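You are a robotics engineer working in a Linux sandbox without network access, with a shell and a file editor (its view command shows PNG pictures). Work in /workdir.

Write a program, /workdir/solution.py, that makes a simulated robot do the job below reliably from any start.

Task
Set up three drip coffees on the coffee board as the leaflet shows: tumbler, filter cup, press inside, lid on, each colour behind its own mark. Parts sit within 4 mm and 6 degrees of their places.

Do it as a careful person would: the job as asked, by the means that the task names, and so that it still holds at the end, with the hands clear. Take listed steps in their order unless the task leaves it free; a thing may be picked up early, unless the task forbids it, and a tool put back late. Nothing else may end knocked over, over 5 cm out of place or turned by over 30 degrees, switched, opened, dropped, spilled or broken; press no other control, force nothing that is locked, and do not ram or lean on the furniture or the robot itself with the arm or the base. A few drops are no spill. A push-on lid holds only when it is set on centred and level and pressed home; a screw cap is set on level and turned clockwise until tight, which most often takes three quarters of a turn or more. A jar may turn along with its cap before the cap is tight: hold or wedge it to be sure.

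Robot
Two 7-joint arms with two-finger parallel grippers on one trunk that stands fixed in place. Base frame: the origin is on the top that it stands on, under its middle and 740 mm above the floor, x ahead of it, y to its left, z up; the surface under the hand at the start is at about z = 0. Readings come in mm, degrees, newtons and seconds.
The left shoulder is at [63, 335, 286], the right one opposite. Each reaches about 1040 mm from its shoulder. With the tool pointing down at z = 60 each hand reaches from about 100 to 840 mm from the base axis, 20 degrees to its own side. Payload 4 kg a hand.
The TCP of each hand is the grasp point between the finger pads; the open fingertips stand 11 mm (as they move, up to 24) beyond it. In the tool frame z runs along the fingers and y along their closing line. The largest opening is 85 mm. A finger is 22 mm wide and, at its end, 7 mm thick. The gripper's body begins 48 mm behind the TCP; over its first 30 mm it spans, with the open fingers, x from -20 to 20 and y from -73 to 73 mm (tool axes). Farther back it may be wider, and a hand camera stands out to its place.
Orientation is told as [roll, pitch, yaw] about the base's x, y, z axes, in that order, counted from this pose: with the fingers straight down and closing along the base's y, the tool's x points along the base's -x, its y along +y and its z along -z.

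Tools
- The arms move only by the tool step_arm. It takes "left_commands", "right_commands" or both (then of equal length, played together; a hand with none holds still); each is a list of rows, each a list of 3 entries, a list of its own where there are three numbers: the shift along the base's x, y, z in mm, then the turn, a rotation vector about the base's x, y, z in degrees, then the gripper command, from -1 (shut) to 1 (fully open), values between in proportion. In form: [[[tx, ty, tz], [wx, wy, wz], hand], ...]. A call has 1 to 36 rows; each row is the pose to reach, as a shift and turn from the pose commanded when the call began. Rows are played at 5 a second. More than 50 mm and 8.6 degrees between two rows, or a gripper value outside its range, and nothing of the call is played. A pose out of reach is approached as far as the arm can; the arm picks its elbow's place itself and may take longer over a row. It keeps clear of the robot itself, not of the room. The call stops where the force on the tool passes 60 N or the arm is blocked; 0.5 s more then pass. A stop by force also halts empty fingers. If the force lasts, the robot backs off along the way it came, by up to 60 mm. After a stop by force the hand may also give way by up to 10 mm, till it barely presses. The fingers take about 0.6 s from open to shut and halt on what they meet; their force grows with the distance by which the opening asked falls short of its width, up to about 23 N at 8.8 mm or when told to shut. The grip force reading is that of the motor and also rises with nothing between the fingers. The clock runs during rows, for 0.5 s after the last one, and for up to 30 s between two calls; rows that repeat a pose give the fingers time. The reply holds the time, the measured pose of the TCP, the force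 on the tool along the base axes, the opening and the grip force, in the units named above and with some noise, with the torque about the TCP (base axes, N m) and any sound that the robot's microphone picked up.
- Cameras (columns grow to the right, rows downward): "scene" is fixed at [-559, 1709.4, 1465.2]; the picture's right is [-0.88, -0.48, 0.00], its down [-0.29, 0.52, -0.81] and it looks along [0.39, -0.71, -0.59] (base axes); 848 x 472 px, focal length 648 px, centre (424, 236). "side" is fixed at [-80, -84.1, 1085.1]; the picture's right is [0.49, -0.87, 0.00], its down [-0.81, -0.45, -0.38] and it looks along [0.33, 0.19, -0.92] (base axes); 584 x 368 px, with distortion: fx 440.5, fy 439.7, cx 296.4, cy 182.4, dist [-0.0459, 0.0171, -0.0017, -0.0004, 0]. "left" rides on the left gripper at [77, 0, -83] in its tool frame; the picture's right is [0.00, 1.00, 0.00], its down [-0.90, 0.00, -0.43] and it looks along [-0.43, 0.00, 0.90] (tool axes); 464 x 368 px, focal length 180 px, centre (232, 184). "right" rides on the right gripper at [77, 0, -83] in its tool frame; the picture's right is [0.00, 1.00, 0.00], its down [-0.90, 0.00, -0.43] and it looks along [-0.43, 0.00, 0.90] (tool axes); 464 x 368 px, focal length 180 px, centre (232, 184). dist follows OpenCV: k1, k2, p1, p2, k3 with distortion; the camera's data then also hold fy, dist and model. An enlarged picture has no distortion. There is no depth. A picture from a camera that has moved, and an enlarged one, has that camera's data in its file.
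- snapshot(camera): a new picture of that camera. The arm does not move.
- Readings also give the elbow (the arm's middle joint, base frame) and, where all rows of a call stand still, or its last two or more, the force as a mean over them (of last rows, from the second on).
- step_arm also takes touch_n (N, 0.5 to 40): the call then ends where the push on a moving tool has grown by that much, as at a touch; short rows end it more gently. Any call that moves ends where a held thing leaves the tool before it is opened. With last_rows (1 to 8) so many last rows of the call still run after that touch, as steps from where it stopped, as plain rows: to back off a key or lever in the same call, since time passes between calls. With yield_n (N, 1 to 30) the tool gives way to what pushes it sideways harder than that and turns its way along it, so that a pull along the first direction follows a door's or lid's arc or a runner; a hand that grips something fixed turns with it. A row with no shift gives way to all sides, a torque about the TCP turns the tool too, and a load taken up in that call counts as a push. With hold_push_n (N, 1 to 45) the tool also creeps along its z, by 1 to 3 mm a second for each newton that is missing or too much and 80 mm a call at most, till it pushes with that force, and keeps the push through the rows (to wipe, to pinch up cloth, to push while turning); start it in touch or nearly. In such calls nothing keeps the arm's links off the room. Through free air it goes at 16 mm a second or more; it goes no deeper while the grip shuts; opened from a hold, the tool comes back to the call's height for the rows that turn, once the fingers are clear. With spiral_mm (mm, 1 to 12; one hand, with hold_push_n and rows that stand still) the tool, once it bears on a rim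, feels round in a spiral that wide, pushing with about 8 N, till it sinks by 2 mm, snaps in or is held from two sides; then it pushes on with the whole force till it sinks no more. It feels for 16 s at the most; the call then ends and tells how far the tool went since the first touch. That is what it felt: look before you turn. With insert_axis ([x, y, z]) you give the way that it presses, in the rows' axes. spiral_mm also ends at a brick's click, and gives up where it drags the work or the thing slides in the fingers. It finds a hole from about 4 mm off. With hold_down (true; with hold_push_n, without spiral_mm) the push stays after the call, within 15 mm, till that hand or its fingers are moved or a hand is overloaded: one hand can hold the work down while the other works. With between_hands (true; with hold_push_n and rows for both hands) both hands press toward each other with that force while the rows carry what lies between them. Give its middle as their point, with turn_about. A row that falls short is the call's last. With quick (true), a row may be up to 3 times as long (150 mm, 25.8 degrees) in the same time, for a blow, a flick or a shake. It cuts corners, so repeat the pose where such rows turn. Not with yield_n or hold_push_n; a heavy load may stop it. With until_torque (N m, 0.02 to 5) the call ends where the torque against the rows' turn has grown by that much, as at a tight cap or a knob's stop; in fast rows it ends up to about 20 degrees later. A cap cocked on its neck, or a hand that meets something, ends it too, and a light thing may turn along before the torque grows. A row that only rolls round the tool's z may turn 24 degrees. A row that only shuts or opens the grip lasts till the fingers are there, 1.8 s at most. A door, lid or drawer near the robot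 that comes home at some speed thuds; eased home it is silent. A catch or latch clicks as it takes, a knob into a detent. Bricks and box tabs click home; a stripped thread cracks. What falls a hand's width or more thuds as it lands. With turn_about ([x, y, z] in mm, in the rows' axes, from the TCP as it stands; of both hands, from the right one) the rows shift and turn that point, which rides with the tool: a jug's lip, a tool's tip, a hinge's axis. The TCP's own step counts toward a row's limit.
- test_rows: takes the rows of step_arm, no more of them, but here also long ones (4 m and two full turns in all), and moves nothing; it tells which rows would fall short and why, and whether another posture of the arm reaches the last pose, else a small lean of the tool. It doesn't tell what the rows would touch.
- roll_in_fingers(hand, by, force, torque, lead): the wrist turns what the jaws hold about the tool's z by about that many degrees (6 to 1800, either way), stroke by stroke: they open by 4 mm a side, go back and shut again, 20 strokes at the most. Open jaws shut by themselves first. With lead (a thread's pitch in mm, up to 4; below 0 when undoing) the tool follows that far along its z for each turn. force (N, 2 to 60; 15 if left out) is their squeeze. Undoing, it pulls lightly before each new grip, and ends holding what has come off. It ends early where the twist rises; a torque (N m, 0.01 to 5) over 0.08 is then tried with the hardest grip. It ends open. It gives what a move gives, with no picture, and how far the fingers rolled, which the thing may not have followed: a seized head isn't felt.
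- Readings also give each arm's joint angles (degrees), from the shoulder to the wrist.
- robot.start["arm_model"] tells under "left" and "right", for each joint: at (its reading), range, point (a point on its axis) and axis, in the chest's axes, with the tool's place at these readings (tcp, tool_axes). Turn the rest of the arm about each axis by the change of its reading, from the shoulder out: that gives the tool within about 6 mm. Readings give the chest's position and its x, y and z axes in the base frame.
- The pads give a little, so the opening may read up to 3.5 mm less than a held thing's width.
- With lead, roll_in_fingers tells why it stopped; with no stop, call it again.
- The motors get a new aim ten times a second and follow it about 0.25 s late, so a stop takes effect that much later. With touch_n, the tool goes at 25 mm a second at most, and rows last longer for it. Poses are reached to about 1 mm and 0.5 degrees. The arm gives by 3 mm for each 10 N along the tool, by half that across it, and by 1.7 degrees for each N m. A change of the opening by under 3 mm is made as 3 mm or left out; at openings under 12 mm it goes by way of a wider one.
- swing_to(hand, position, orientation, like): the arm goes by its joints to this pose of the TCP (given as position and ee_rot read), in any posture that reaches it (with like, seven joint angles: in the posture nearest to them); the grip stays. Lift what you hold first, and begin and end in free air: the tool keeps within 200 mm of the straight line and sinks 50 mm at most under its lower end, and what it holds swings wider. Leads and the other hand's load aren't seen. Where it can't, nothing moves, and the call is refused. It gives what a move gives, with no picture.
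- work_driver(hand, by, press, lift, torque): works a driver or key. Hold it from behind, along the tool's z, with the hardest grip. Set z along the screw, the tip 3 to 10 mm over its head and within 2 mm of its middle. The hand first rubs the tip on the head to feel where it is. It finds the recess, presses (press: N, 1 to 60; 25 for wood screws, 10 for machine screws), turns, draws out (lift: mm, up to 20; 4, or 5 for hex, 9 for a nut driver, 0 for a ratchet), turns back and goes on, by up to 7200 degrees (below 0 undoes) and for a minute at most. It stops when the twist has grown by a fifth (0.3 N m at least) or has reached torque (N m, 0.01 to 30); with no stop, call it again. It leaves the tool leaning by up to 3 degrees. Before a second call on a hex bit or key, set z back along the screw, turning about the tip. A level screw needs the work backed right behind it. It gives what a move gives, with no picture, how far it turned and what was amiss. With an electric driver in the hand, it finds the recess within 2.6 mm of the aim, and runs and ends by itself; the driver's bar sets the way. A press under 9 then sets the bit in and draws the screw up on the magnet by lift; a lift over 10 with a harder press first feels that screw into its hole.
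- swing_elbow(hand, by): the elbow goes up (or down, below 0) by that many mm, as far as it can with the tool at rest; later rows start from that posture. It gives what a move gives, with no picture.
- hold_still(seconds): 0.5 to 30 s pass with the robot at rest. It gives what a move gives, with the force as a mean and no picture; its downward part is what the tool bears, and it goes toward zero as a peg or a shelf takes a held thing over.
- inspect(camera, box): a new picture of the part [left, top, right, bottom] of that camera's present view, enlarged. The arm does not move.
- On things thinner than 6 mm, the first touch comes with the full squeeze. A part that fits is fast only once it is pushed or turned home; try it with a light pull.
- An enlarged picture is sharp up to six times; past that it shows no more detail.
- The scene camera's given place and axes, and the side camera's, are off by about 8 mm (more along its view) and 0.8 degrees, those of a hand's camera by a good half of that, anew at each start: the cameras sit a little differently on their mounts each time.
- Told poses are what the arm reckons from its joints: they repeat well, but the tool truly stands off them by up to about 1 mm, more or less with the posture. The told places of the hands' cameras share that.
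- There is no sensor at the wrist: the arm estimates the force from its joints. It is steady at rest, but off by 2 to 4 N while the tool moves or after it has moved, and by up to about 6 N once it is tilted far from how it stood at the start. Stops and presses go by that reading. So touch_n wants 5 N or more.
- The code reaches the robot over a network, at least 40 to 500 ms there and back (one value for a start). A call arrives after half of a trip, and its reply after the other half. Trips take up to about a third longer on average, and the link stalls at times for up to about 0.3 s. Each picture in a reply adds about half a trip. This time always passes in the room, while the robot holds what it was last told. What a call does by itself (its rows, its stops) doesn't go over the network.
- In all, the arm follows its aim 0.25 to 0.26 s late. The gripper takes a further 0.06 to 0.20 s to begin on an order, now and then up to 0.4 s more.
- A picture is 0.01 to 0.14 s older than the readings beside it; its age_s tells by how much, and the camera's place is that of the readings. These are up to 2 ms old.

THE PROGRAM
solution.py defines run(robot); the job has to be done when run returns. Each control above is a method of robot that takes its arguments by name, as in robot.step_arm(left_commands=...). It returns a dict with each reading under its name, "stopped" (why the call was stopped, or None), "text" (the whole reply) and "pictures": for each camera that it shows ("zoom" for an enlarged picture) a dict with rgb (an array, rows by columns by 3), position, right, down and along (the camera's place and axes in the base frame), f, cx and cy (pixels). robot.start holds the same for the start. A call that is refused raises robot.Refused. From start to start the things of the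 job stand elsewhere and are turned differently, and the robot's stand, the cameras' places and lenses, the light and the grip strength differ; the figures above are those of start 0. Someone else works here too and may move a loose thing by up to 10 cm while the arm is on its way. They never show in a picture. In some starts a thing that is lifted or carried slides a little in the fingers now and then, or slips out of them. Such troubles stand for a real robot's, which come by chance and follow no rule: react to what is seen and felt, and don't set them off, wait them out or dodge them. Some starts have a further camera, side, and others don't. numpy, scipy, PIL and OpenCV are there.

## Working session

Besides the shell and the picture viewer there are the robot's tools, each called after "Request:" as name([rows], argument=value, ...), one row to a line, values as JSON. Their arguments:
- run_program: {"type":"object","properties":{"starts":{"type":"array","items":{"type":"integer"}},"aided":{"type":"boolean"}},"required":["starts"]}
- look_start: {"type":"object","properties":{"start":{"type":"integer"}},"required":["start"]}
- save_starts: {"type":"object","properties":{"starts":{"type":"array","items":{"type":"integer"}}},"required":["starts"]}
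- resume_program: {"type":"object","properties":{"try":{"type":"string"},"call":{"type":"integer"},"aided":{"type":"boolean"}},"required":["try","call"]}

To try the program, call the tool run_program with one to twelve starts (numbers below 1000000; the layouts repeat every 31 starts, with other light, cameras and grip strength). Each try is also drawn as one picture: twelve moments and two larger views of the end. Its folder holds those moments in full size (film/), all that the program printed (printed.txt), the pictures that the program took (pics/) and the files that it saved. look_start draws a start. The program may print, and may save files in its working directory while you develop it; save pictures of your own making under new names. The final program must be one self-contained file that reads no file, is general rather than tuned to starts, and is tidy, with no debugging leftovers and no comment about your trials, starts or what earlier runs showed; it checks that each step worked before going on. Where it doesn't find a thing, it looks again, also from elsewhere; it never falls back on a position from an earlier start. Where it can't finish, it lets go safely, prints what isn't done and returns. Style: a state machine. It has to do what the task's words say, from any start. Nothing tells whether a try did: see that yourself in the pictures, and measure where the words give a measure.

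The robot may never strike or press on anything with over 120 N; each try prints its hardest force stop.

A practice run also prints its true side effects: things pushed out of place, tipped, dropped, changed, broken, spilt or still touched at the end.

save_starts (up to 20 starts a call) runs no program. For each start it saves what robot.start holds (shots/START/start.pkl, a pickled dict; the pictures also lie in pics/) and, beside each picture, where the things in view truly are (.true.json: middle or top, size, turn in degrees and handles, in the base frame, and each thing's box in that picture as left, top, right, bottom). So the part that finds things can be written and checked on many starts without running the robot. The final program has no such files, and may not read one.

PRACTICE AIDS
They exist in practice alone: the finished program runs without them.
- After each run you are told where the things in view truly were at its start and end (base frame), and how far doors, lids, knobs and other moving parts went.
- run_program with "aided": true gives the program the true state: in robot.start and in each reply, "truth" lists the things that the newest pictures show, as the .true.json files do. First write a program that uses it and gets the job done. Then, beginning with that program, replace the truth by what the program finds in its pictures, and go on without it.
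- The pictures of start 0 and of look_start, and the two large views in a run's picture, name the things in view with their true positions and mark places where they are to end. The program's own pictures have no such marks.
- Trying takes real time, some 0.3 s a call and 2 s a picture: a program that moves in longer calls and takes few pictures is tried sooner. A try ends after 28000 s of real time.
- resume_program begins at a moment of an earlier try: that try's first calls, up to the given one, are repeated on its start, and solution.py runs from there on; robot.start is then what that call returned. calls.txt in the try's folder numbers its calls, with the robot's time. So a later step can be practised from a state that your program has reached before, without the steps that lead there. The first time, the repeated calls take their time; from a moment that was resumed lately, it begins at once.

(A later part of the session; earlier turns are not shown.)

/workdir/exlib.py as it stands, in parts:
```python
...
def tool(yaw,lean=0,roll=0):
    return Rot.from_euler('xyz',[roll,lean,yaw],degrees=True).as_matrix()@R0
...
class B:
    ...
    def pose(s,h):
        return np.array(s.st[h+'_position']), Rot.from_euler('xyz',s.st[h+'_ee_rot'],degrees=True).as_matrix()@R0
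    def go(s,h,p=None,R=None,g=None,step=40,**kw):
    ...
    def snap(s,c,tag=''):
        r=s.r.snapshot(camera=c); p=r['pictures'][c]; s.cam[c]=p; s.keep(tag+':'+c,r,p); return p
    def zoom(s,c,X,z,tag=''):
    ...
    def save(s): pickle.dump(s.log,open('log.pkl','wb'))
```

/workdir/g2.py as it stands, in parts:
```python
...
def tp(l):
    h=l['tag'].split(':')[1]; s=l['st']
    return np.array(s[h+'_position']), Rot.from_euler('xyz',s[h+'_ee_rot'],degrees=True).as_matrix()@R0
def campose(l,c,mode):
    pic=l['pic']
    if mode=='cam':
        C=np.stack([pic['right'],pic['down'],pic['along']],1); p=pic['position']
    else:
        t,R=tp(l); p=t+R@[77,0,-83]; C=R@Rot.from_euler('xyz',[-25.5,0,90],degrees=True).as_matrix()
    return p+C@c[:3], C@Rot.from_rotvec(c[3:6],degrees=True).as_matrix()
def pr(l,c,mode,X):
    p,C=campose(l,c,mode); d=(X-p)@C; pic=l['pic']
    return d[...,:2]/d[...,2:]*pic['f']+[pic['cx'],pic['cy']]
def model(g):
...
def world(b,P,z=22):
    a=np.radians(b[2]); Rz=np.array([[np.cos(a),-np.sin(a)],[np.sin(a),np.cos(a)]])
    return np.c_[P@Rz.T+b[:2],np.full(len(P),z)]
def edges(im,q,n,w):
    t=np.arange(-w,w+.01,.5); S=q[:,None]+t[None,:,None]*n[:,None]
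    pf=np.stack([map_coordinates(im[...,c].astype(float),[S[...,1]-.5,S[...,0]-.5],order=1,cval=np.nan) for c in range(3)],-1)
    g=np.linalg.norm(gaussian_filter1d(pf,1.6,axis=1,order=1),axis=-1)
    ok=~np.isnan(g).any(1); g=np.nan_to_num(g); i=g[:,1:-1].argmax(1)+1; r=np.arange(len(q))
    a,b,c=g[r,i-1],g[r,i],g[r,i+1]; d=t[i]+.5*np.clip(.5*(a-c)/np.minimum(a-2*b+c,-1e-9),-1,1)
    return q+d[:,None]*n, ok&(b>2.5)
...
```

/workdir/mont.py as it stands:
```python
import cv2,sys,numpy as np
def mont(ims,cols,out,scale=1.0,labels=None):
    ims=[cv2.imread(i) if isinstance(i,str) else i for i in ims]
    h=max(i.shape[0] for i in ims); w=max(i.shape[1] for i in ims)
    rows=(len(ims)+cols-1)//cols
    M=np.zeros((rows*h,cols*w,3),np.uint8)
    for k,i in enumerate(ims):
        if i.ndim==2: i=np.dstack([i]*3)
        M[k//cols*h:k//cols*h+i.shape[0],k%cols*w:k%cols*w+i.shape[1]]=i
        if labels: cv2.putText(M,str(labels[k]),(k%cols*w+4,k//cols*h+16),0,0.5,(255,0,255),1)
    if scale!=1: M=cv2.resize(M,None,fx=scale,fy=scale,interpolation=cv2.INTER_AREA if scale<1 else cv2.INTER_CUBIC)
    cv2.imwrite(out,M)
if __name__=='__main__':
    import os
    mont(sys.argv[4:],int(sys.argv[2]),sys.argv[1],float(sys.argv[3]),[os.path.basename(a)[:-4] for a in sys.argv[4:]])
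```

```bash
cd /workdir; head -8 runs/006_start0/printed.txt; python3 - <<'E'
import pickle,cv2,numpy as np
from mont import mont
L=pickle.load(open('runs/006_start0/log.pkl','rb'))
ims=[l['pic']['rgb'][...,::-1].copy() for l in L]; tags=[f"{i} {l['tag']}" for i,l in enumerate(L)]
print(tags)
mont(ims[8:24],4,'v/a.png',1,tags[8:24])
for l in L[15:19]: print(l['tag'],[t for t in l['truth'] if 'tumb' in t['name']], l['st']['text'][:600])
E
```

```text
settle [ 0.3 -0.7  0.3] [-0.7  0.7  0.1] [0. 0. 0.] [ 76.73   0.39 -83.53]
settle [ 0.6 -0.2 -0.4] [-0.1 -0.2  0.5] [0. 0. 0.] [ 77.7   -0.11 -83.17]
settle [-0.5  0.4  0.9] [ 0.2 -0.2 -0.4] [0. 0. 0.] [ 77.05  -0.77 -83.2 ]
settle [ 0.   0.3 -0.6] [0.3 0.2 0.2] [0. 0. 0.] [ 76.35  -0.53 -83.54]
settle [ 0.6 -0.5  0.4] [-0.1  0.  -0.1] [0. 0. 0.] [ 76.71  -0.36 -83.  ]
settle [-0.5  0.2 -0.5] [ 0.1 -0.1  0.4] [0.  0.  0.1] [ 76.48   0.23 -82.9 ]
settle [-0.6  0.6 -0.5] [ 0.1  0.  -0.2] [0. 0. 0.] [ 76.57   0.57 -83.27]
settle [ 0.2 -0.2  0.1] [0.4 0.3 0.3] [0. 0. 0.] [ 77.39   0.23 -82.87]
['0 cal:left', '1 cal:left', '2 cal:left', '3 cal:left', '4 cal:right', '5 cal:right', '6 cal:right', '7 cal:right', '8 hand:right', '9 hand:right', '10 hand:right', '11 cup:left', '12 lid:left', '13 tumbler:right', '14 press:right', '15 tumblerpre:left', '16 tumblerheld:left', '17 tumblerover:left', '18 tumblerset:left', '19 tumblerdone:left', '20 cuppre:right', '21 cupheld:right', '22 cupover:right', '23 cupset:right', '24 cupdone:right', '25 presspre:left', '26 pressheld:left', '27 pressover:left', '28 pressset:left', '29 pressdone:left', '30 lidpre:right', '31 lidheld:right', '32 lidover:right', '33 lidset:right', '34 liddone:right']
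tumblerpre:left [{'name': 'milk tumbler', 'centre': [367.0, 338.0, 39.0], 'size': [58.0, 58.0, 78.0], 'yaw': -62.0, 'tilt': 0, 'foot_top_z': [0.0, 78.0]}, {'name': 'milk tumbler', 'centre': [419.0, 462.0, 39.0], 'size': [58.0, 58.0, 78.0], 'yaw': -80.0, 'tilt': 0, 'foot_top_z': [0.0, 78.0]}, {'name': 'milk tumbler', 'centre': [392.0, 544.0, 39.0], 'size': [58.0, 58.0, 78.0], 'yaw': -88.0, 'tilt': 0, 'foot_top_z': [0.0, 78.0]}] time_s: 146.2
left_position: [367.0, 339.2, 130.1]
left_ee_rot: [-0.2, -0.1, -90.2]
left_wrist_force: [-2.1, 0.2, 2.9]
left_moment: [0.15, -0.26, 0.0]
left_opening: 85.1
left_grasp_force: 0.2
left_joint angles: [-20.9, 18.1, -23.3, 125.8, 11.3, 38.2, -100.1]
left_elbow: [177.9, 380.9, 687.0]
right_position: [330.2, -300.3, 329.8]
right_ee_rot: [-0.1, 0.2, 179.7]
right_wrist_force: [0.3, -1.0, 1.2]
right_moment: [0.39, 0.15, 0.1]
right_opening: 85.1
right_grasp_force: 0.1
right_joint angles: [55.7, -8.7, 43.0, 108.2, 6.0, 78.1, -14.5]
right_elbow: [32.1, -383.1, 702.0]
left joints allow a turn 
tumblerheld:left [{'name': 'milk tumbler', 'centre': [290.0, 369.0, 27.0], 'size': [58.0, 58.0, 78.0], 'yaw': -109.0, 'tilt': 87, 'foot_top_z': [-16.0, 69.0]}, {'name': 'milk tumbler', 'centre': [419.0, 462.0, 39.0], 'size': [58.0, 58.0, 78.0], 'yaw': -80.0, 'tilt': 0, 'foot_top_z': [0.0, 78.0]}, {'name': 'milk tumbler', 'centre': [392.0, 544.0, 39.0], 'size': [58.0, 58.0, 78.0], 'yaw': -88.0, 'tilt': 0, 'foot_top_z': [0.0, 78.0]}] time_s: 156.1
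left_position: [367.0, 338.4, 231.7]
left_ee_rot: [0.5, 0.0, -89.7]
left_wrist_force: [0.4, -1.3, 1.0]
left_moment: [0.32, 0.17, -0.22]
left_opening: 0.0
left_grasp_force: 15.9
left_joint angles: [-23.4, 6.0, -23.4, 115.9, 2.8, 58.1, -91.7]
left_elbow: [96.0, 352.1, 705.0]
right_position: [330.2, -300.3, 329.8]
right_ee_rot: [0.0, 0.2, 179.7]
right_wrist_force: [0.4, -0.7, 1.2]
right_moment: [0.34, 0.18, 0.09]
right_opening: 85.1
right_grasp_force: 0.1
right_joint angles: [55.7, -8.7, 43.0, 108.1, 6.0, 78.1, -14.5]
right_elbow: [32.1, -383.1, 702.0]
left joints allow a turn about
tumblerover:left [{'name': 'milk tumbler', 'centre': [290.0, 369.0, 27.0], 'size': [58.0, 58.0, 78.0], 'yaw': -109.0, 'tilt': 87, 'foot_top_z': [-16.0, 69.0]}, {'name': 'milk tumbler', 'centre': [419.0, 462.0, 39.0], 'size': [58.0, 58.0, 78.0], 'yaw': -80.0, 'tilt': 0, 'foot_top_z': [0.0, 78.0]}, {'name': 'milk tumbler', 'centre': [392.0, 544.0, 39.0], 'size': [58.0, 58.0, 78.0], 'yaw': -88.0, 'tilt': 0, 'foot_top_z': [0.0, 78.0]}] time_s: 164.9
left_position: [306.4, 134.3, 100.1]
left_ee_rot: [0.1, 0.3, -153.7]
left_wrist_force: [-1.0, 1.2, 2.9]
left_mean force: [-1.02, 1.14, 2.96]
left_moment: [0.1, 0.18, -0.07]
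left_opening: 0.0
left_grasp_force: 16.5
left_joint angles: [12.7, 25.1, -33.4, 127.0, 25.2, 34.1, -91.2]
left_elbow: [233.0, 297.9, 667.8]
right_position: [330.2, -300.3, 329.8]
right_ee_rot: [-0.1, 0.2, 179.7]
right_wrist_force: [0.4, -0.7, 1.1]
right_mean force: [0.39, -0.73, 1.06]
right_moment: [0.35, 0.17, 0.09]
right_opening: 85.1
right_grasp_force: 0.0
right_joint angles: [55.7, -8.7, 42.9, 108.2, 6.0, 
tumblerset:left [{'name': 'milk tumbler', 'centre': [290.0, 369.0, 27.0], 'size': [58.0, 58.0, 78.0], 'yaw': -109.0, 'tilt': 87, 'foot_top_z': [-16.0, 69.0]}, {'name': 'milk tumbler', 'centre': [419.0, 462.0, 39.0], 'size': [58.0, 58.0, 78.0], 'yaw': -80.0, 'tilt': 0, 'foot_top_z': [0.0, 78.0]}, {'name': 'milk tumbler', 'centre': [392.0, 544.0, 39.0], 'size': [58.0, 58.0, 78.0], 'yaw': -88.0, 'tilt': 0, 'foot_top_z': [0.0, 78.0]}] time_s: 169.3
left_position: [306.3, 134.7, 59.4]
left_ee_rot: [0.0, 0.3, -153.7]
left_wrist_force: [-1.6, -1.5, 1.6]
left_moment: [0.26, -0.12, 0.05]
left_opening: 0.0
left_grasp_force: 16.2
left_joint angles: [18.7, 30.4, -26.2, 129.5, 31.4, 26.0, -96.7]
left_elbow: [261.9, 268.1, 649.9]
right_position: [330.2, -300.3, 329.8]
right_ee_rot: [-0.1, 0.2, 179.7]
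right_wrist_force: [0.5, -0.8, 1.0]
right_moment: [0.37, 0.18, 0.1]
right_opening: 85.1
right_grasp_force: 0.1
right_joint angles: [55.7, -8.7, 42.9, 108.2, 6.0, 78.1, -14.5]
right_elbow: [32.1, -383.1, 702.0]
left joints allow a turn ab
```

View /workdir/v/a.png

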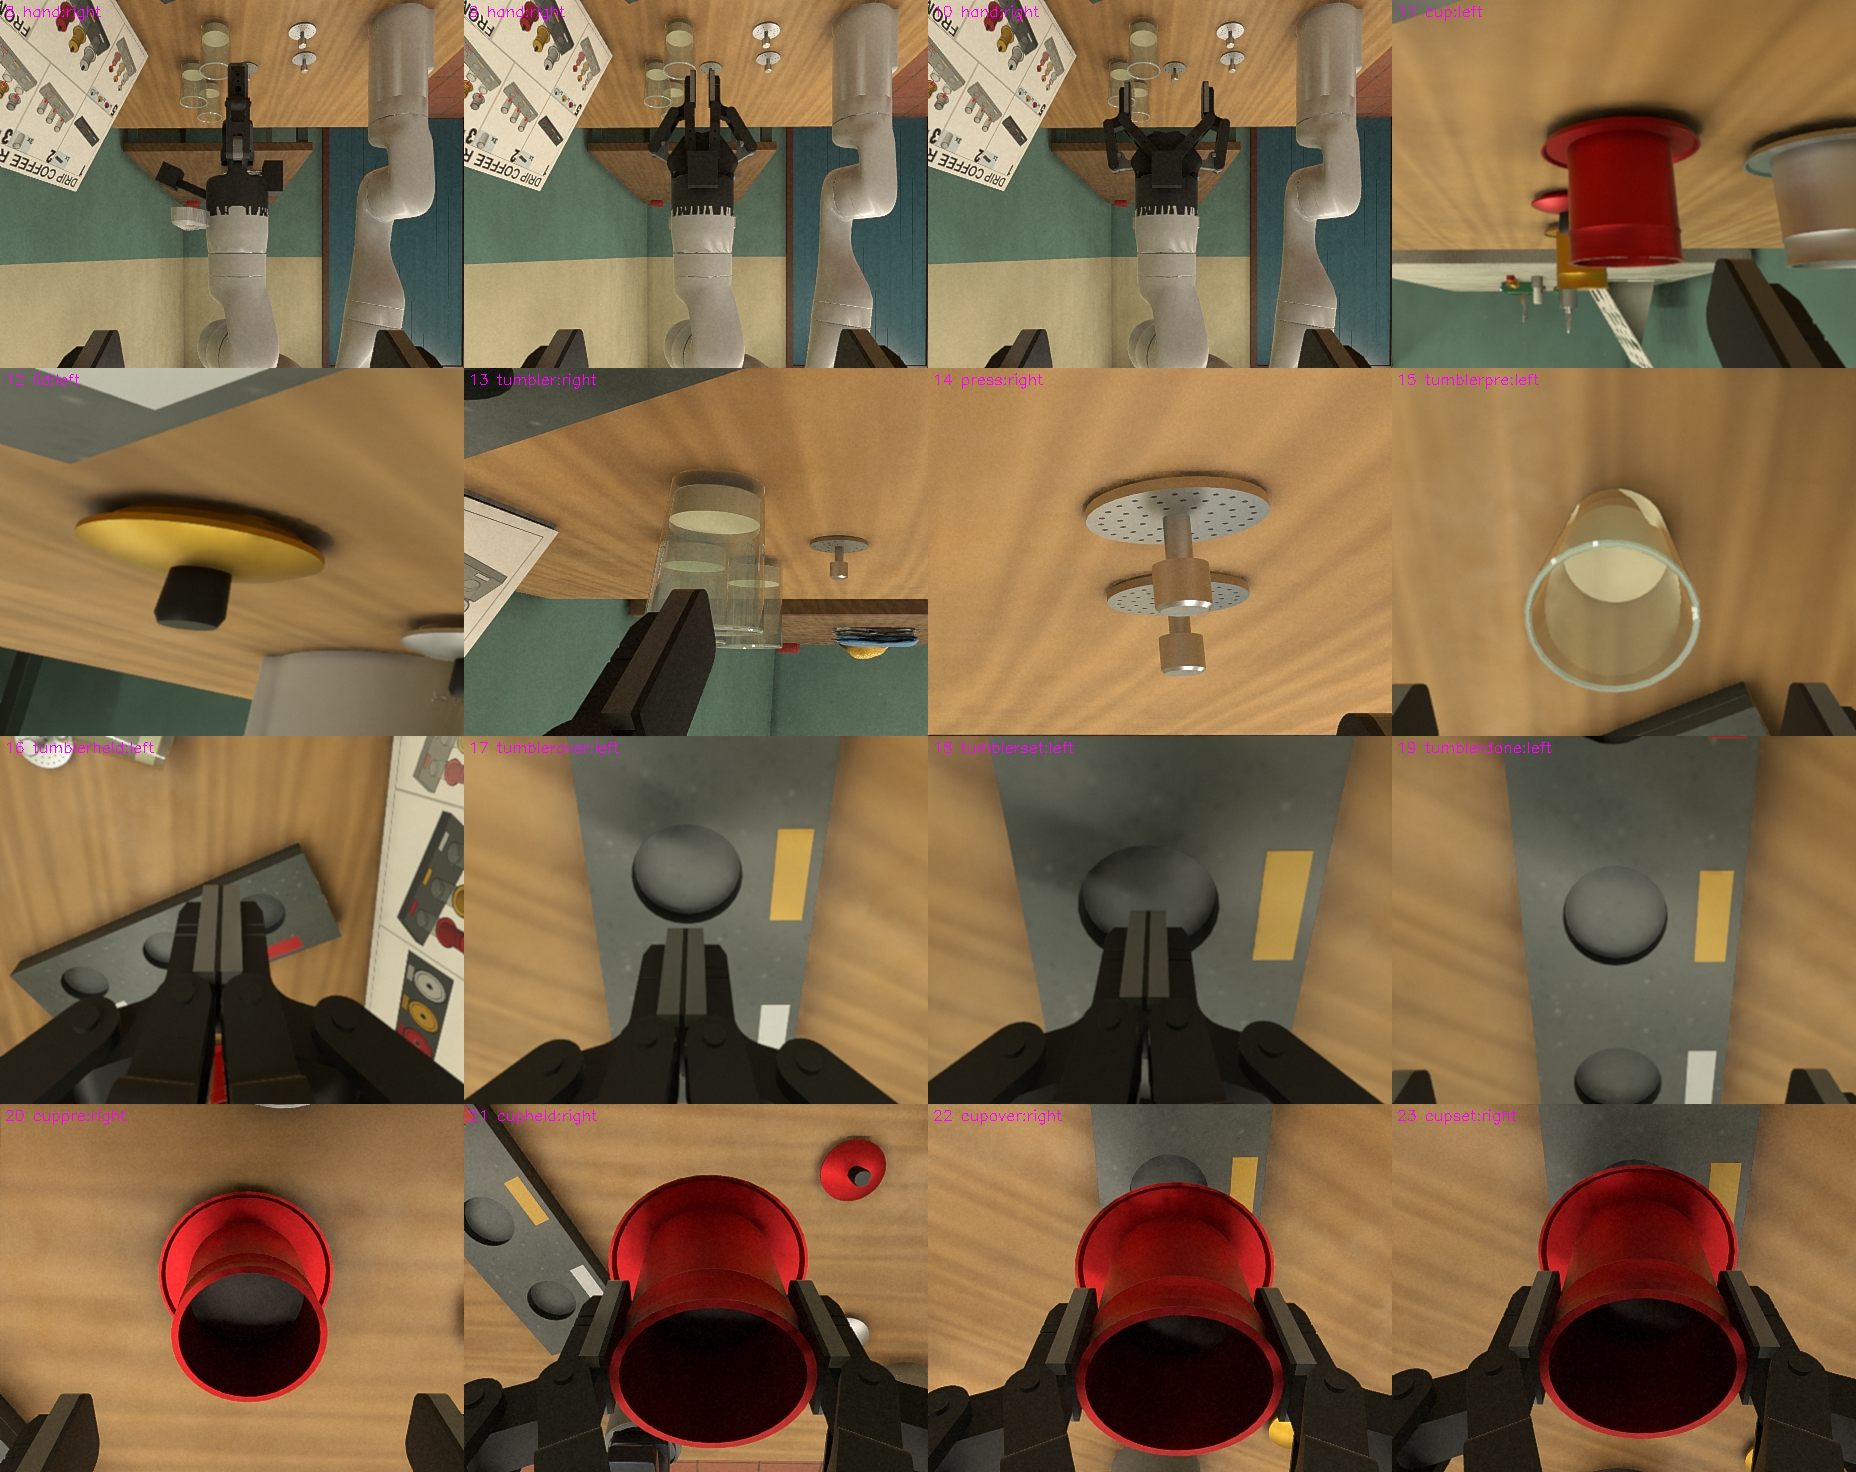

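View /workdir/runs/006_start0/film.png

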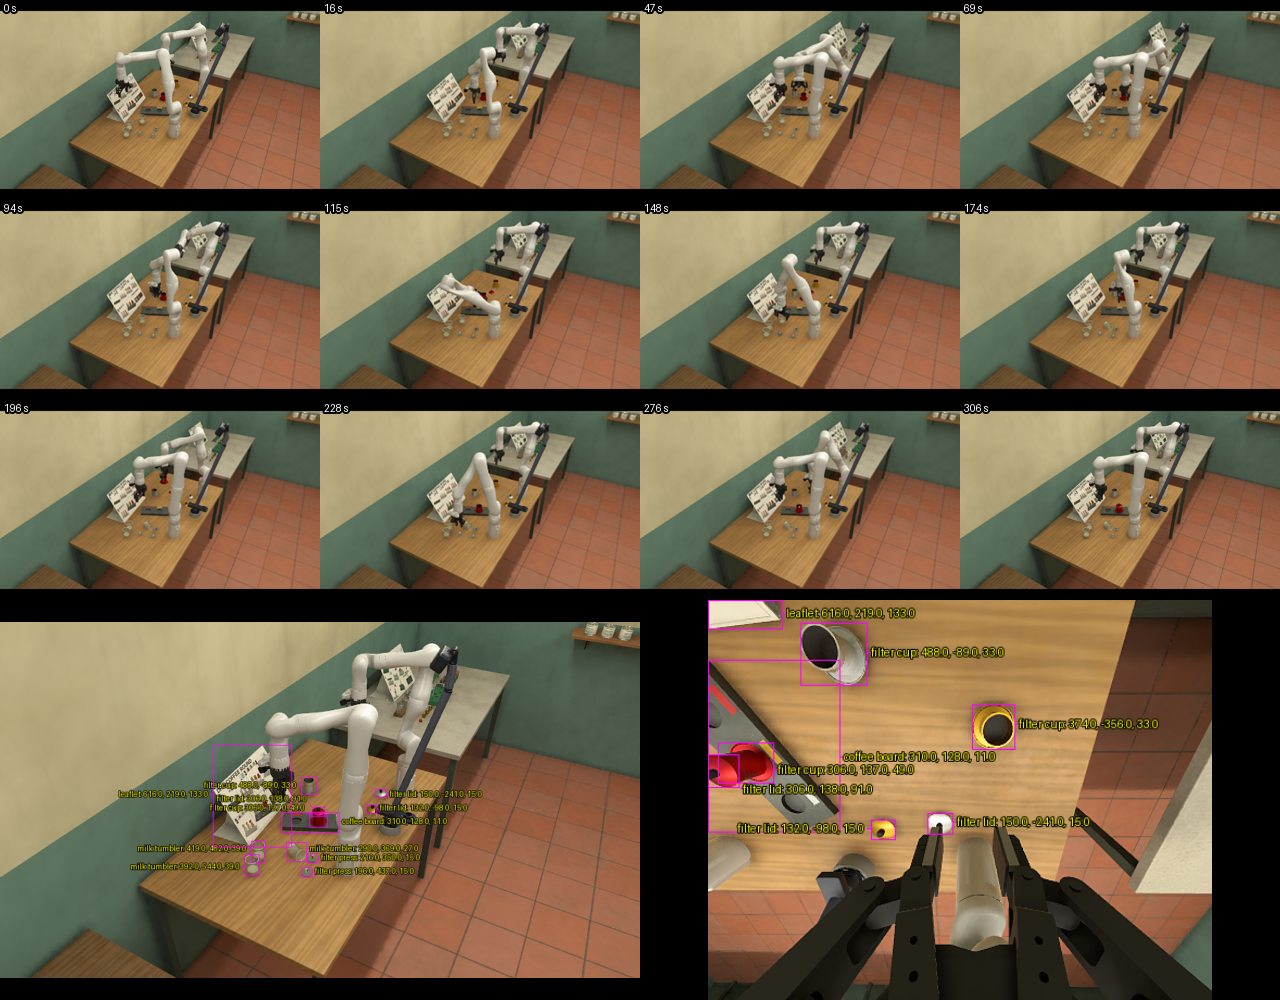

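```bash
cd /workdir; cat > g3.py <<'E'
from g2 import *
L5=L
L=pickle.load(open('runs/006_start0/log.pkl','rb'))
cal={}
for h,V,x0 in (('left',L[0:4]+L5[1:10:2]+[L5[10]]+L[17:20],[3,-5,8.7,.2,0,0]),('right',L[4:8],[0,0,0,0,0,0])):
    mode='cam'
    x=np.r_[x0, 310.2,127.2,26.3, 105,-41,24.3,8.2,8,26.1,55]
    def shift(x,w):
        P,N,K=model(x[9:]); obs=[]
        for l in V:
            q=pr(l,x,mode,world(x[6:9],P)); t=pr(l,x,mode,world(x[6:9],P+N[:,::-1]*[1,-1]*.1))-q
            n=t[:,::-1]*[1,-1]; n/=np.linalg.norm(n,axis=1)[:,None]
            e,ok=edges(l['pic']['rgb'],q,n,max(2,w*l['pic']['f']/280)); obs.append((e,n,ok))
        return obs
    for w in(9,7,5,3,2,2):
        obs=shift(x,w)
        def res(x,split=False):
            P,N,K=model(x[9:]); X=world(x[6:9],P)
            r=[(((pr(l,x,mode,X)-e)*n).sum(1)*280/l['pic']['f'])[ok] for l,(e,n,ok) in zip(V,obs)]
            return r if split else np.concatenate(r+[[(x[9]-105)*100]])
        s=least_squares(res,x,loss='cauchy',f_scale=w/6); x=s.x
    print(h,x,np.array([np.median(np.abs(r)) for r in res(x,True)]))
    P,N,K=model(x[9:]); X=world(x[6:9],P)
    for l,(e,n,ok) in zip(V,obs):
        f=lambda d:(((pr(l,x,mode,X+d)-e)*n).sum(1)*280/l['pic']['f'])[ok]
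        s=least_squares(f,np.zeros(3),loss='cauchy',f_scale=.2); print('  ',l['tag'],s.x,np.median(abs(s.fun)).round(2), campose(l,x,'cam')[0]-campose(l,x,'tcp')[0])
    cal[h]=x[:6]
pickle.dump(cal,open('cal0.pkl','wb'))
def section(l,c,r0,r1,z0,z1,s,grid):
    h=l['tag'].split(':')[1]; p,C=campose(l,cal[h],'cam'); d=np.array(c[:2])-p[:2]; d/=np.linalg.norm(d); e=np.array([d[1],-d[0],0])
    u,v=np.meshgrid(np.arange(r0,r1,1/s),np.arange(z1,z0,-1/s))
    X=np.array(c,float)+u[...,None]*e+v[...,None]*[0,0,1]
    q=(pr(l,cal[h],'cam',X)-.5).astype('f4')
    im=cv2.remap(l['pic']['rgb'][...,::-1].copy(),q[...,0],q[...,1],cv2.INTER_CUBIC)
    im=(255*(im/255.)**.6).astype('u1')
    for g in np.arange(np.ceil(r0/grid)*grid,r1,grid): x=int((g-r0)*s); im[::3,x]=(255,255,0); cv2.putText(im,'%d'%g,(x,10),0,.35,(255,255,255))
    for g in np.arange(np.floor(z1/grid)*grid,z0,-grid): y=int((z1-g)*s); im[y,::3]=(255,255,0); cv2.putText(im,'%d'%g,(0,y),0,.35,(255,255,255))
    return im
ims=[section(L[8],tp(dict(tag=':left',st=L[8]['st']))[0],-120,120,-35,205,2.5,20),section(L[9],tp(dict(tag=':left',st=L[9]['st']))[0],-120,120,-35,205,2.5,20),section(L[10],tp(dict(tag=':left',st=L[10]['st']))[0],-120,120,-35,205,2.5,20),
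 section(L[11],[373,-75,0],-50,50,-15,85,6,10),section(L[12],[132,-98,0],-37.5,37.5,-20,55,8,10),section(L[14],[216,350,0],-30,30,-15,45,10,10),
 section(L5[24],tp(dict(tag=':left',st=L5[24]['st']))[0],-50,50,-70,30,6,10),section(L5[19],tp(dict(tag=':left',st=L5[19]['st']))[0],-50,50,-40,60,6,10),section(L5[32],tp(dict(tag=':right',st=L5[32]['st']))[0],-50,50,-65,35,6,10)]
mont(ims,3,'v/a.png')
E
python3 g3.py
```

```text
left [  4.7   -4.76   8.9    0.36  -0.21   0.43 310.26 127.16  26.1  105.   -41.07  24.15   8.14   7.9   26.15  54.95] [0.36 0.25 0.15 0.15 0.21 0.2  0.13 0.12 0.13 0.41 0.31 0.31 0.37]
   cal:left [-0.4  -0.43  0.3 ] 0.15 [ 0.47 -0.08  0.53]
   cal:left [ 0.62  0.4  -0.14] 0.11 [0.6  0.4  0.18]
   cal:left [-0.02 -0.09 -0.4 ] 0.11 [0.72 0.29 0.2 ]
   cal:left [-0.09  0.08 -0.07] 0.13 [0.79 0.3  0.53]
   calz-90:left [ 0.09 -0.09  0.31] 0.16 [0.59 0.08 0.63]
   calz-150:left [ 0.07 -0.18  0.26] 0.09 [ 0.25  0.16 -0.43]
   calz-210:left [ 0.16  0.08 -0.44] 0.07 [ 0.12 -0.34  0.07]
   calz-270:left [-0.11 -0.   -0.13] 0.1 [1.27 0.36 0.64]
   calz-330:left [-0.15  0.02  0.17] 0.1 [0.65 0.23 0.23]
   recess:left [-0.02  0.28  0.11] 0.15 [ 0.32 -0.05  1.2 ]
   tumblerover:left [0.65 0.43 0.34] 0.15 [0.44 0.14 0.7 ]
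   tumblerset:left [0.18 0.15 0.14] 0.19 [0.48 0.16 0.91]
   tumblerdone:left [0.01 0.42 0.18] 0.11 [ 0.65 -0.24 -0.14]
right [ -4.87  -2.4   -4.1   -0.13  -0.35  -0.09 309.61 126.97  26.61 105.   -41.05  24.12   8.09   7.97  26.2   54.96] [0.11 0.1  0.09 0.11]
   cal:right [-0.05  0.05  0.1 ] 0.11 [-0.2 -0.4  0. ]
   cal:right [-0.   -0.03 -0.02] 0.1 [-0.36 -0.43 -0.  ]
   cal:right [-0.02  0.02 -0.04] 0.09 [-0.7   0.13  0.27]
   cal:right [ 0.04  0.01 -0.04] 0.1 [-0.41 -0.23 -0.13]
```

View /workdir/v/a.png

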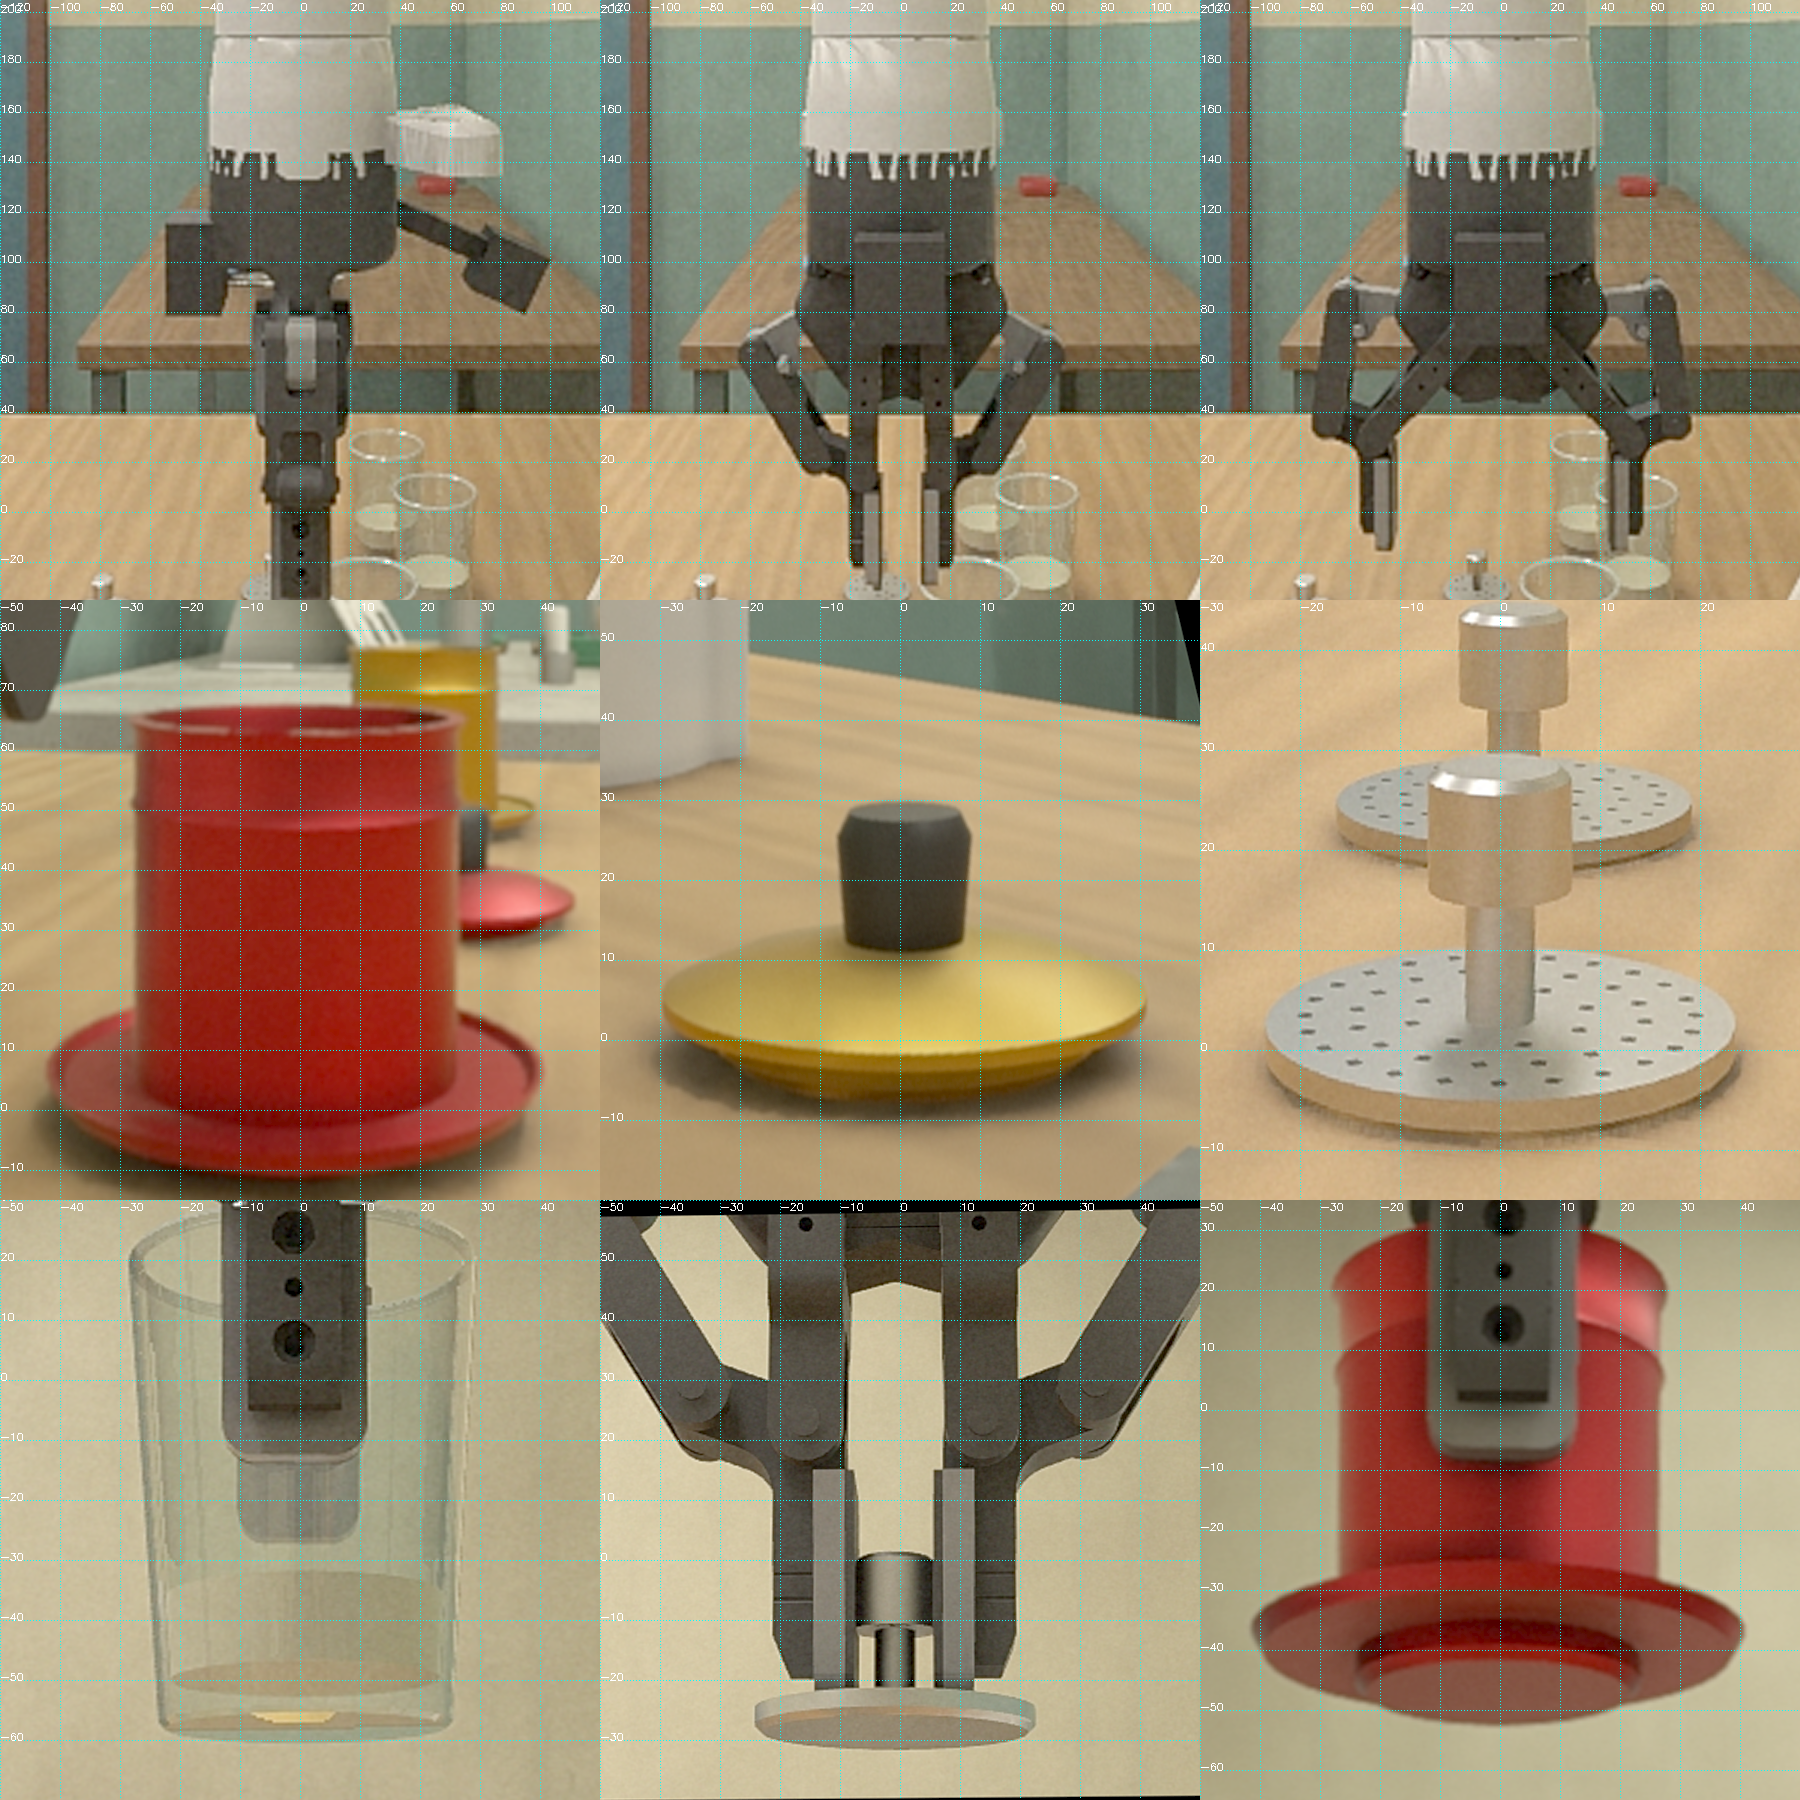

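```bash
cd /workdir; cat exlib.py > solution.py; cat >> solution.py <<'E'
def run(robot):
    b=B(robot)
    try: main(b)
    finally: b.save()
def test(b,h,poses):
    p0,Ra=b.pose(h)
    rows=[[list(np.array(p)-p0),list(Rot.from_matrix(R@Ra.T).as_rotvec(degrees=True)),1] for p,R in poses]
    try:
        r=b.r.test_rows(**{h+'_commands':rows}); return r
    except b.r.Refused as e: return dict(text='REFUSED '+str(e))
def main(b):
    L,R='left','right'
    b.go(R,[330,-300,330],tool(-40))
    b.go(L,[330,400,330],tool(-90))
    b.go(L,[330,400,330],tool(-180))
    b.go(R,[330,-330,330],tool(-180))
    r=test(b,R,[([300,-330,200],tool(-180)),([300,-330,40],tool(-180))]); print(r)
    for d in (90,110,140,180,220,260):
        for lean in (0,-10,-20,-30,-40):
            r=test(b,R,[([300,-330,200],tool(-180,lean)),([60+d,-330,150],tool(-180,lean)),([60+d,-330,42],tool(-180,lean))]); print('near',d,lean,r['text'][:330].replace('\n',' | '))
    for d in (720,750,790):
        for lean in (0,10,20):
            r=test(b,R,[([500,-330,200],tool(-180,lean)),([60+d,-330,150],tool(-180,lean)),([60+d,-330,50],tool(-180,lean))]); print('far',d,lean,r['text'][:230].replace('\n',' | '))
    for x in (60,80,100,120,140):
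        for z in (45,160):
            r=test(b,R,[([250,-100,250],tool(-180)),([x,0,250],tool(-180)),([x,0,z],tool(-180))]); print('mast',x,z,r['text'][:230].replace('\n',' | '))
    b.go(R,[100,-100,330],tool(-180))
    b.go(R,[60,-70,300],tool(-180))
    b.snap(R,'mast')
    b.go(R,[250,-150,330],tool(-180))
    b.go(L,[250,400,330],tool(-90))
    b.go(L,[150,190,300],tool(-90))
    b.go(L,[50,150,200],tool(-90))
    b.go(L,[20,130,130],tool(-90,-40))
    b.snap(L,'mast')
    b.zoom(L,[0,0,100],1.6,'mast')
    b.go(L,[50,150,250],tool(-90))
    b.go(L,[300,300,330],tool(-90))
    b.go(R,[250,0,250],tool(-180))
    b.go(R,[200,0,160],tool(-180,-40))
    b.snap(R,'mast')
    b.go(R,[250,0,330],tool(-180))
E
```

```text
(no output)
```

Request:
run_program(starts=[0], aided=true)

```text
start 0: the program ran to its end; ended at 66 s after 70 calls; force stops 0; side effects: none; picture: runs/007_start0/film.png
truly, at the start (base frame, mm): coffee board middle [310.0, 128.0, 11.0], turned 26.0 degrees; milk tumbler middle [367.0, 338.0, 39.0], turned -62.0 degrees; filter cup middle [488.0, -89.0, 33.0], turned -57.0 degrees; filter press middle [216.0, 350.0, 15.0], turned 29.0 degrees; filter lid middle [150.0, -241.0, 15.0], turned -82.0 degrees; milk tumbler middle [419.0, 462.0, 39.0], turned -80.0 degrees; filter cup middle [374.0, -356.0, 33.0], turned -68.0 degrees; filter press middle [196.0, 437.0, 15.0], turned -59.0 degrees; filter lid middle [132.0, -98.0, 15.0], turned -89.0 degrees; milk tumbler middle [392.0, 544.0, 39.0], turned -88.0 degrees; filter cup middle [373.0, -75.0, 33.0], turned -93.0 degrees; filter press middle [309.0, 473.0, 15.0], turned -84.0 degrees; filter lid middle [353.0, -215.0, 15.0], turned -81.0 degrees; leaflet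 middle [616.0, 219.0, 133.0], turned -85.0 degrees
truly, at the end (base frame, mm): coffee board middle [310.0, 128.0, 11.0], turned 26.0 degrees; milk tumbler middle [367.0, 338.0, 39.0], turned -62.0 degrees; filter cup middle [488.0, -89.0, 33.0], turned -57.0 degrees; filter press middle [216.0, 350.0, 15.0], turned 29.0 degrees; filter lid middle [150.0, -241.0, 15.0], turned -82.0 degrees; milk tumbler middle [419.0, 462.0, 39.0], turned -80.0 degrees; filter cup middle [374.0, -356.0, 33.0], turned -68.0 degrees; filter press middle [196.0, 437.0, 15.0], turned -59.0 degrees; filter lid middle [132.0, -98.0, 15.0], turned -89.0 degrees; milk tumbler middle [392.0, 544.0, 39.0], turned -88.0 degrees; filter cup middle [373.0, -75.0, 33.0], turned -93.0 degrees; filter press middle [309.0, 473.0, 15.0], turned -84.0 degrees; filter lid middle [353.0, -215.0, 15.0], turned -81.0 degrees; leaflet middle [616.0, 219.0, 133.0], turned -85.0 degrees
 is in reach
near 140 -40 every row is in reach
near 180 0 right hand would fall short: row 3 (row 3: joint 4 at its end (1 is at the shoulder); short by 93.0 mm and 0.0 degrees; no clear posture reaches the last pose from here; it does with the tool turned by [-11.0, 11.0, 0.0] degrees about the base axes)
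near 180 -10 every row is in reach
near 180 -20 every row is in reach
near 180 -30 every row is in reach
near 180 -40 every row is in reach
near 220 0 right hand would fall short: row 3 (row 3: joint 4 at its end (1 is at the shoulder); short by 13.0 mm and 0.0 degrees; no clear posture reaches the last pose from here; it does with the tool turned by [15.0, 0.0, 0.0] degrees about the base axes)
near 220 -10 every row is in reach
near 220 -20 every row is in reach
near 220 -30 every row is in reach
near 220 -40 every row is in reach
near 260 0 every row is in reach
near 260 -10 every row is in reach
near 260 -20 every row is in reach
near 260 -30 every row is in reach
near 260 -40 every row is in reach
far 720 0 every row is in reach
far 720 10 every row is in reach
far 720 20 every row is in reach
far 750 0 right hand would fall short: row 2, 3 (row 2: joint 4 at its end (1 is at the shoulder); short by 35.0 mm and 0.0 degrees; no clear posture reaches the last pose from here; it does with the tool turned by [0.0, -15.0, 0.0] degrees
far 750 10 every row is in reach
far 750 20 every row is in reach
far 790 0 right hand would fall short: row 2, 3 (row 2: joint 4 at its end (1 is at the shoulder); short by 77.0 mm and 0.0 degrees; no clear posture reaches the last pose from here; it does with the tool turned by [0.0, -30.0, 0.0] degrees
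far 790 10 right hand would fall short: row 2, 3 (row 2: joint 4 at its end (1 is at the shoulder); short by 19.0 mm and 0.0 degrees; another posture of the arm reaches the last pose)
far 790 20 every row is in reach
mast 60 45 right hand would fall short: row 3 (row 3: the arm would meet the robot's body; short by 23.0 mm and 0.0 degrees; no clear posture reaches the last pose from here; it does with the tool turned by [-11.0, 11.0, 0.0] degrees about t
mast 60 160 every row is in reach
mast 80 45 every row is in reach
mast 80 160 every row is in reach
mast 100 45 every row is in reach
mast 100 160 every row is in reach
mast 120 45 every row is in reach
mast 120 160 every row is in reach
mast 140 45 every row is in reach
mast 140 160 every row is in reach
left [ 20. 130. 130.] err [22.6 14.5 51.9]  85.1 [-0.2, 0.5, 0.7]
```

```bash
cd /workdir; head -13 runs/007_start0/printed.txt | cut -c1-200; cat > g4.py <<'E'
from g2 import *
L=pickle.load(open('runs/007_start0/log.pkl','rb')); cal=pickle.load(open('cal0.pkl','rb'))
def section(l,c,e,r0,r1,z0,z1,s,grid):
    h=l['tag'].split(':')[1]
    u,v=np.meshgrid(np.arange(r0,r1,1/s),np.arange(z1,z0,-1/s))
    X=np.array(c,float)+u[...,None]*np.array(e)+v[...,None]*[0,0,1]
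    q=(pr(l,cal[h],'cam',X)-.5).astype('f4')
    im=cv2.remap(l['pic']['rgb'][...,::-1].copy(),q[...,0],q[...,1],cv2.INTER_CUBIC)
    im=(255*(im/255.)**.6).astype('u1')
    for g in np.arange(np.ceil(r0/grid)*grid,r1,grid): x=int((g-r0)*s); im[::3,x]=(255,255,0); cv2.putText(im,'%d'%g,(x,10),0,.35,(255,255,255))
    for g in np.arange(np.floor(z1/grid)*grid,z0,-grid): y=int((z1-g)*s); im[y,::3]=(255,255,0); cv2.putText(im,'%d'%g,(0,y),0,.35,(255,255,255))
    return im
for l in L: print(l['pic']['position'])
ims=[l['pic']['rgb'][...,::-1].copy() for l in L]
ims+=[section(L[1],[0,0,0],[1,0,0],-130,130,-20,260,1.7,20),section(L[3],[0,0,0],[0,1,0],-130,130,-20,260,1.7,20)]
mont(ims,3,'v/a.png')
E
python3 g4.py
```

```text
{'stopped': None, 'text': 'every row is in reach', 'every row is in reach': '', 'truth': [{'name': 'coffee board', 'centre': [310.0, 128.0, 11.0], 'size': [340.0, 110.0, 22.0], 'yaw': 26.0, 'tilt': 0,
near 90 0 right hand would fall short: row 2, 3 (row 2: joint 4 at its end (1 is at the shoulder); short by 58.0 mm and 0.0 degrees; no clear posture reaches the last pose from here; it does with the 
near 90 -10 right hand would fall short: row 2, 3 (row 2: joint 4 at its end (1 is at the shoulder); short by 19.0 mm and 0.0 degrees; no clear posture reaches the last pose from here; it does with th
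near 90 -20 right hand would fall short: row 3 (row 3: joint 4 at its end (1 is at the shoulder); short by 93.0 mm and 0.0 degrees; no clear posture reaches the last pose from here; it does with the t
near 90 -30 every row is in reach
near 90 -40 every row is in reach
near 110 0 right hand would fall short: row 2, 3 (row 2: joint 4 at its end (1 is at the shoulder); short by 44.0 mm and 0.0 degrees; no clear posture reaches the last pose from here; it does with the
near 110 -10 right hand would fall short: row 2, 3 (row 2: joint 4 at its end (1 is at the shoulder); short by 8.0 mm and 0.0 degrees; no clear posture reaches the last pose from here; it does with th
near 110 -20 right hand would fall short: row 3 (row 3: joint 4 at its end (1 is at the shoulder); short by 56.0 mm and 0.0 degrees; no clear posture reaches the last pose from here; it does with the 
near 110 -30 every row is in reach
near 110 -40 every row is in reach
near 140 0 right hand would fall short: row 2, 3 (row 2: joint 4 at its end (1 is at the shoulder); short by 20.0 mm and 0.0 degrees; no clear posture reaches the last pose from here; it does with the
near 140 -10 right hand would fall short: row 3 (row 3: joint 4 at its end (1 is at the shoulder); short by 81.0 mm and 0.0 degrees; no clear posture reaches the last pose from here; it does with the 
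[136.9 -70.4 383.1]
[ 43.3 235.5 249.6]
[ 43.3 235.6 249.6]
[311.8   0.4 173.5]
```

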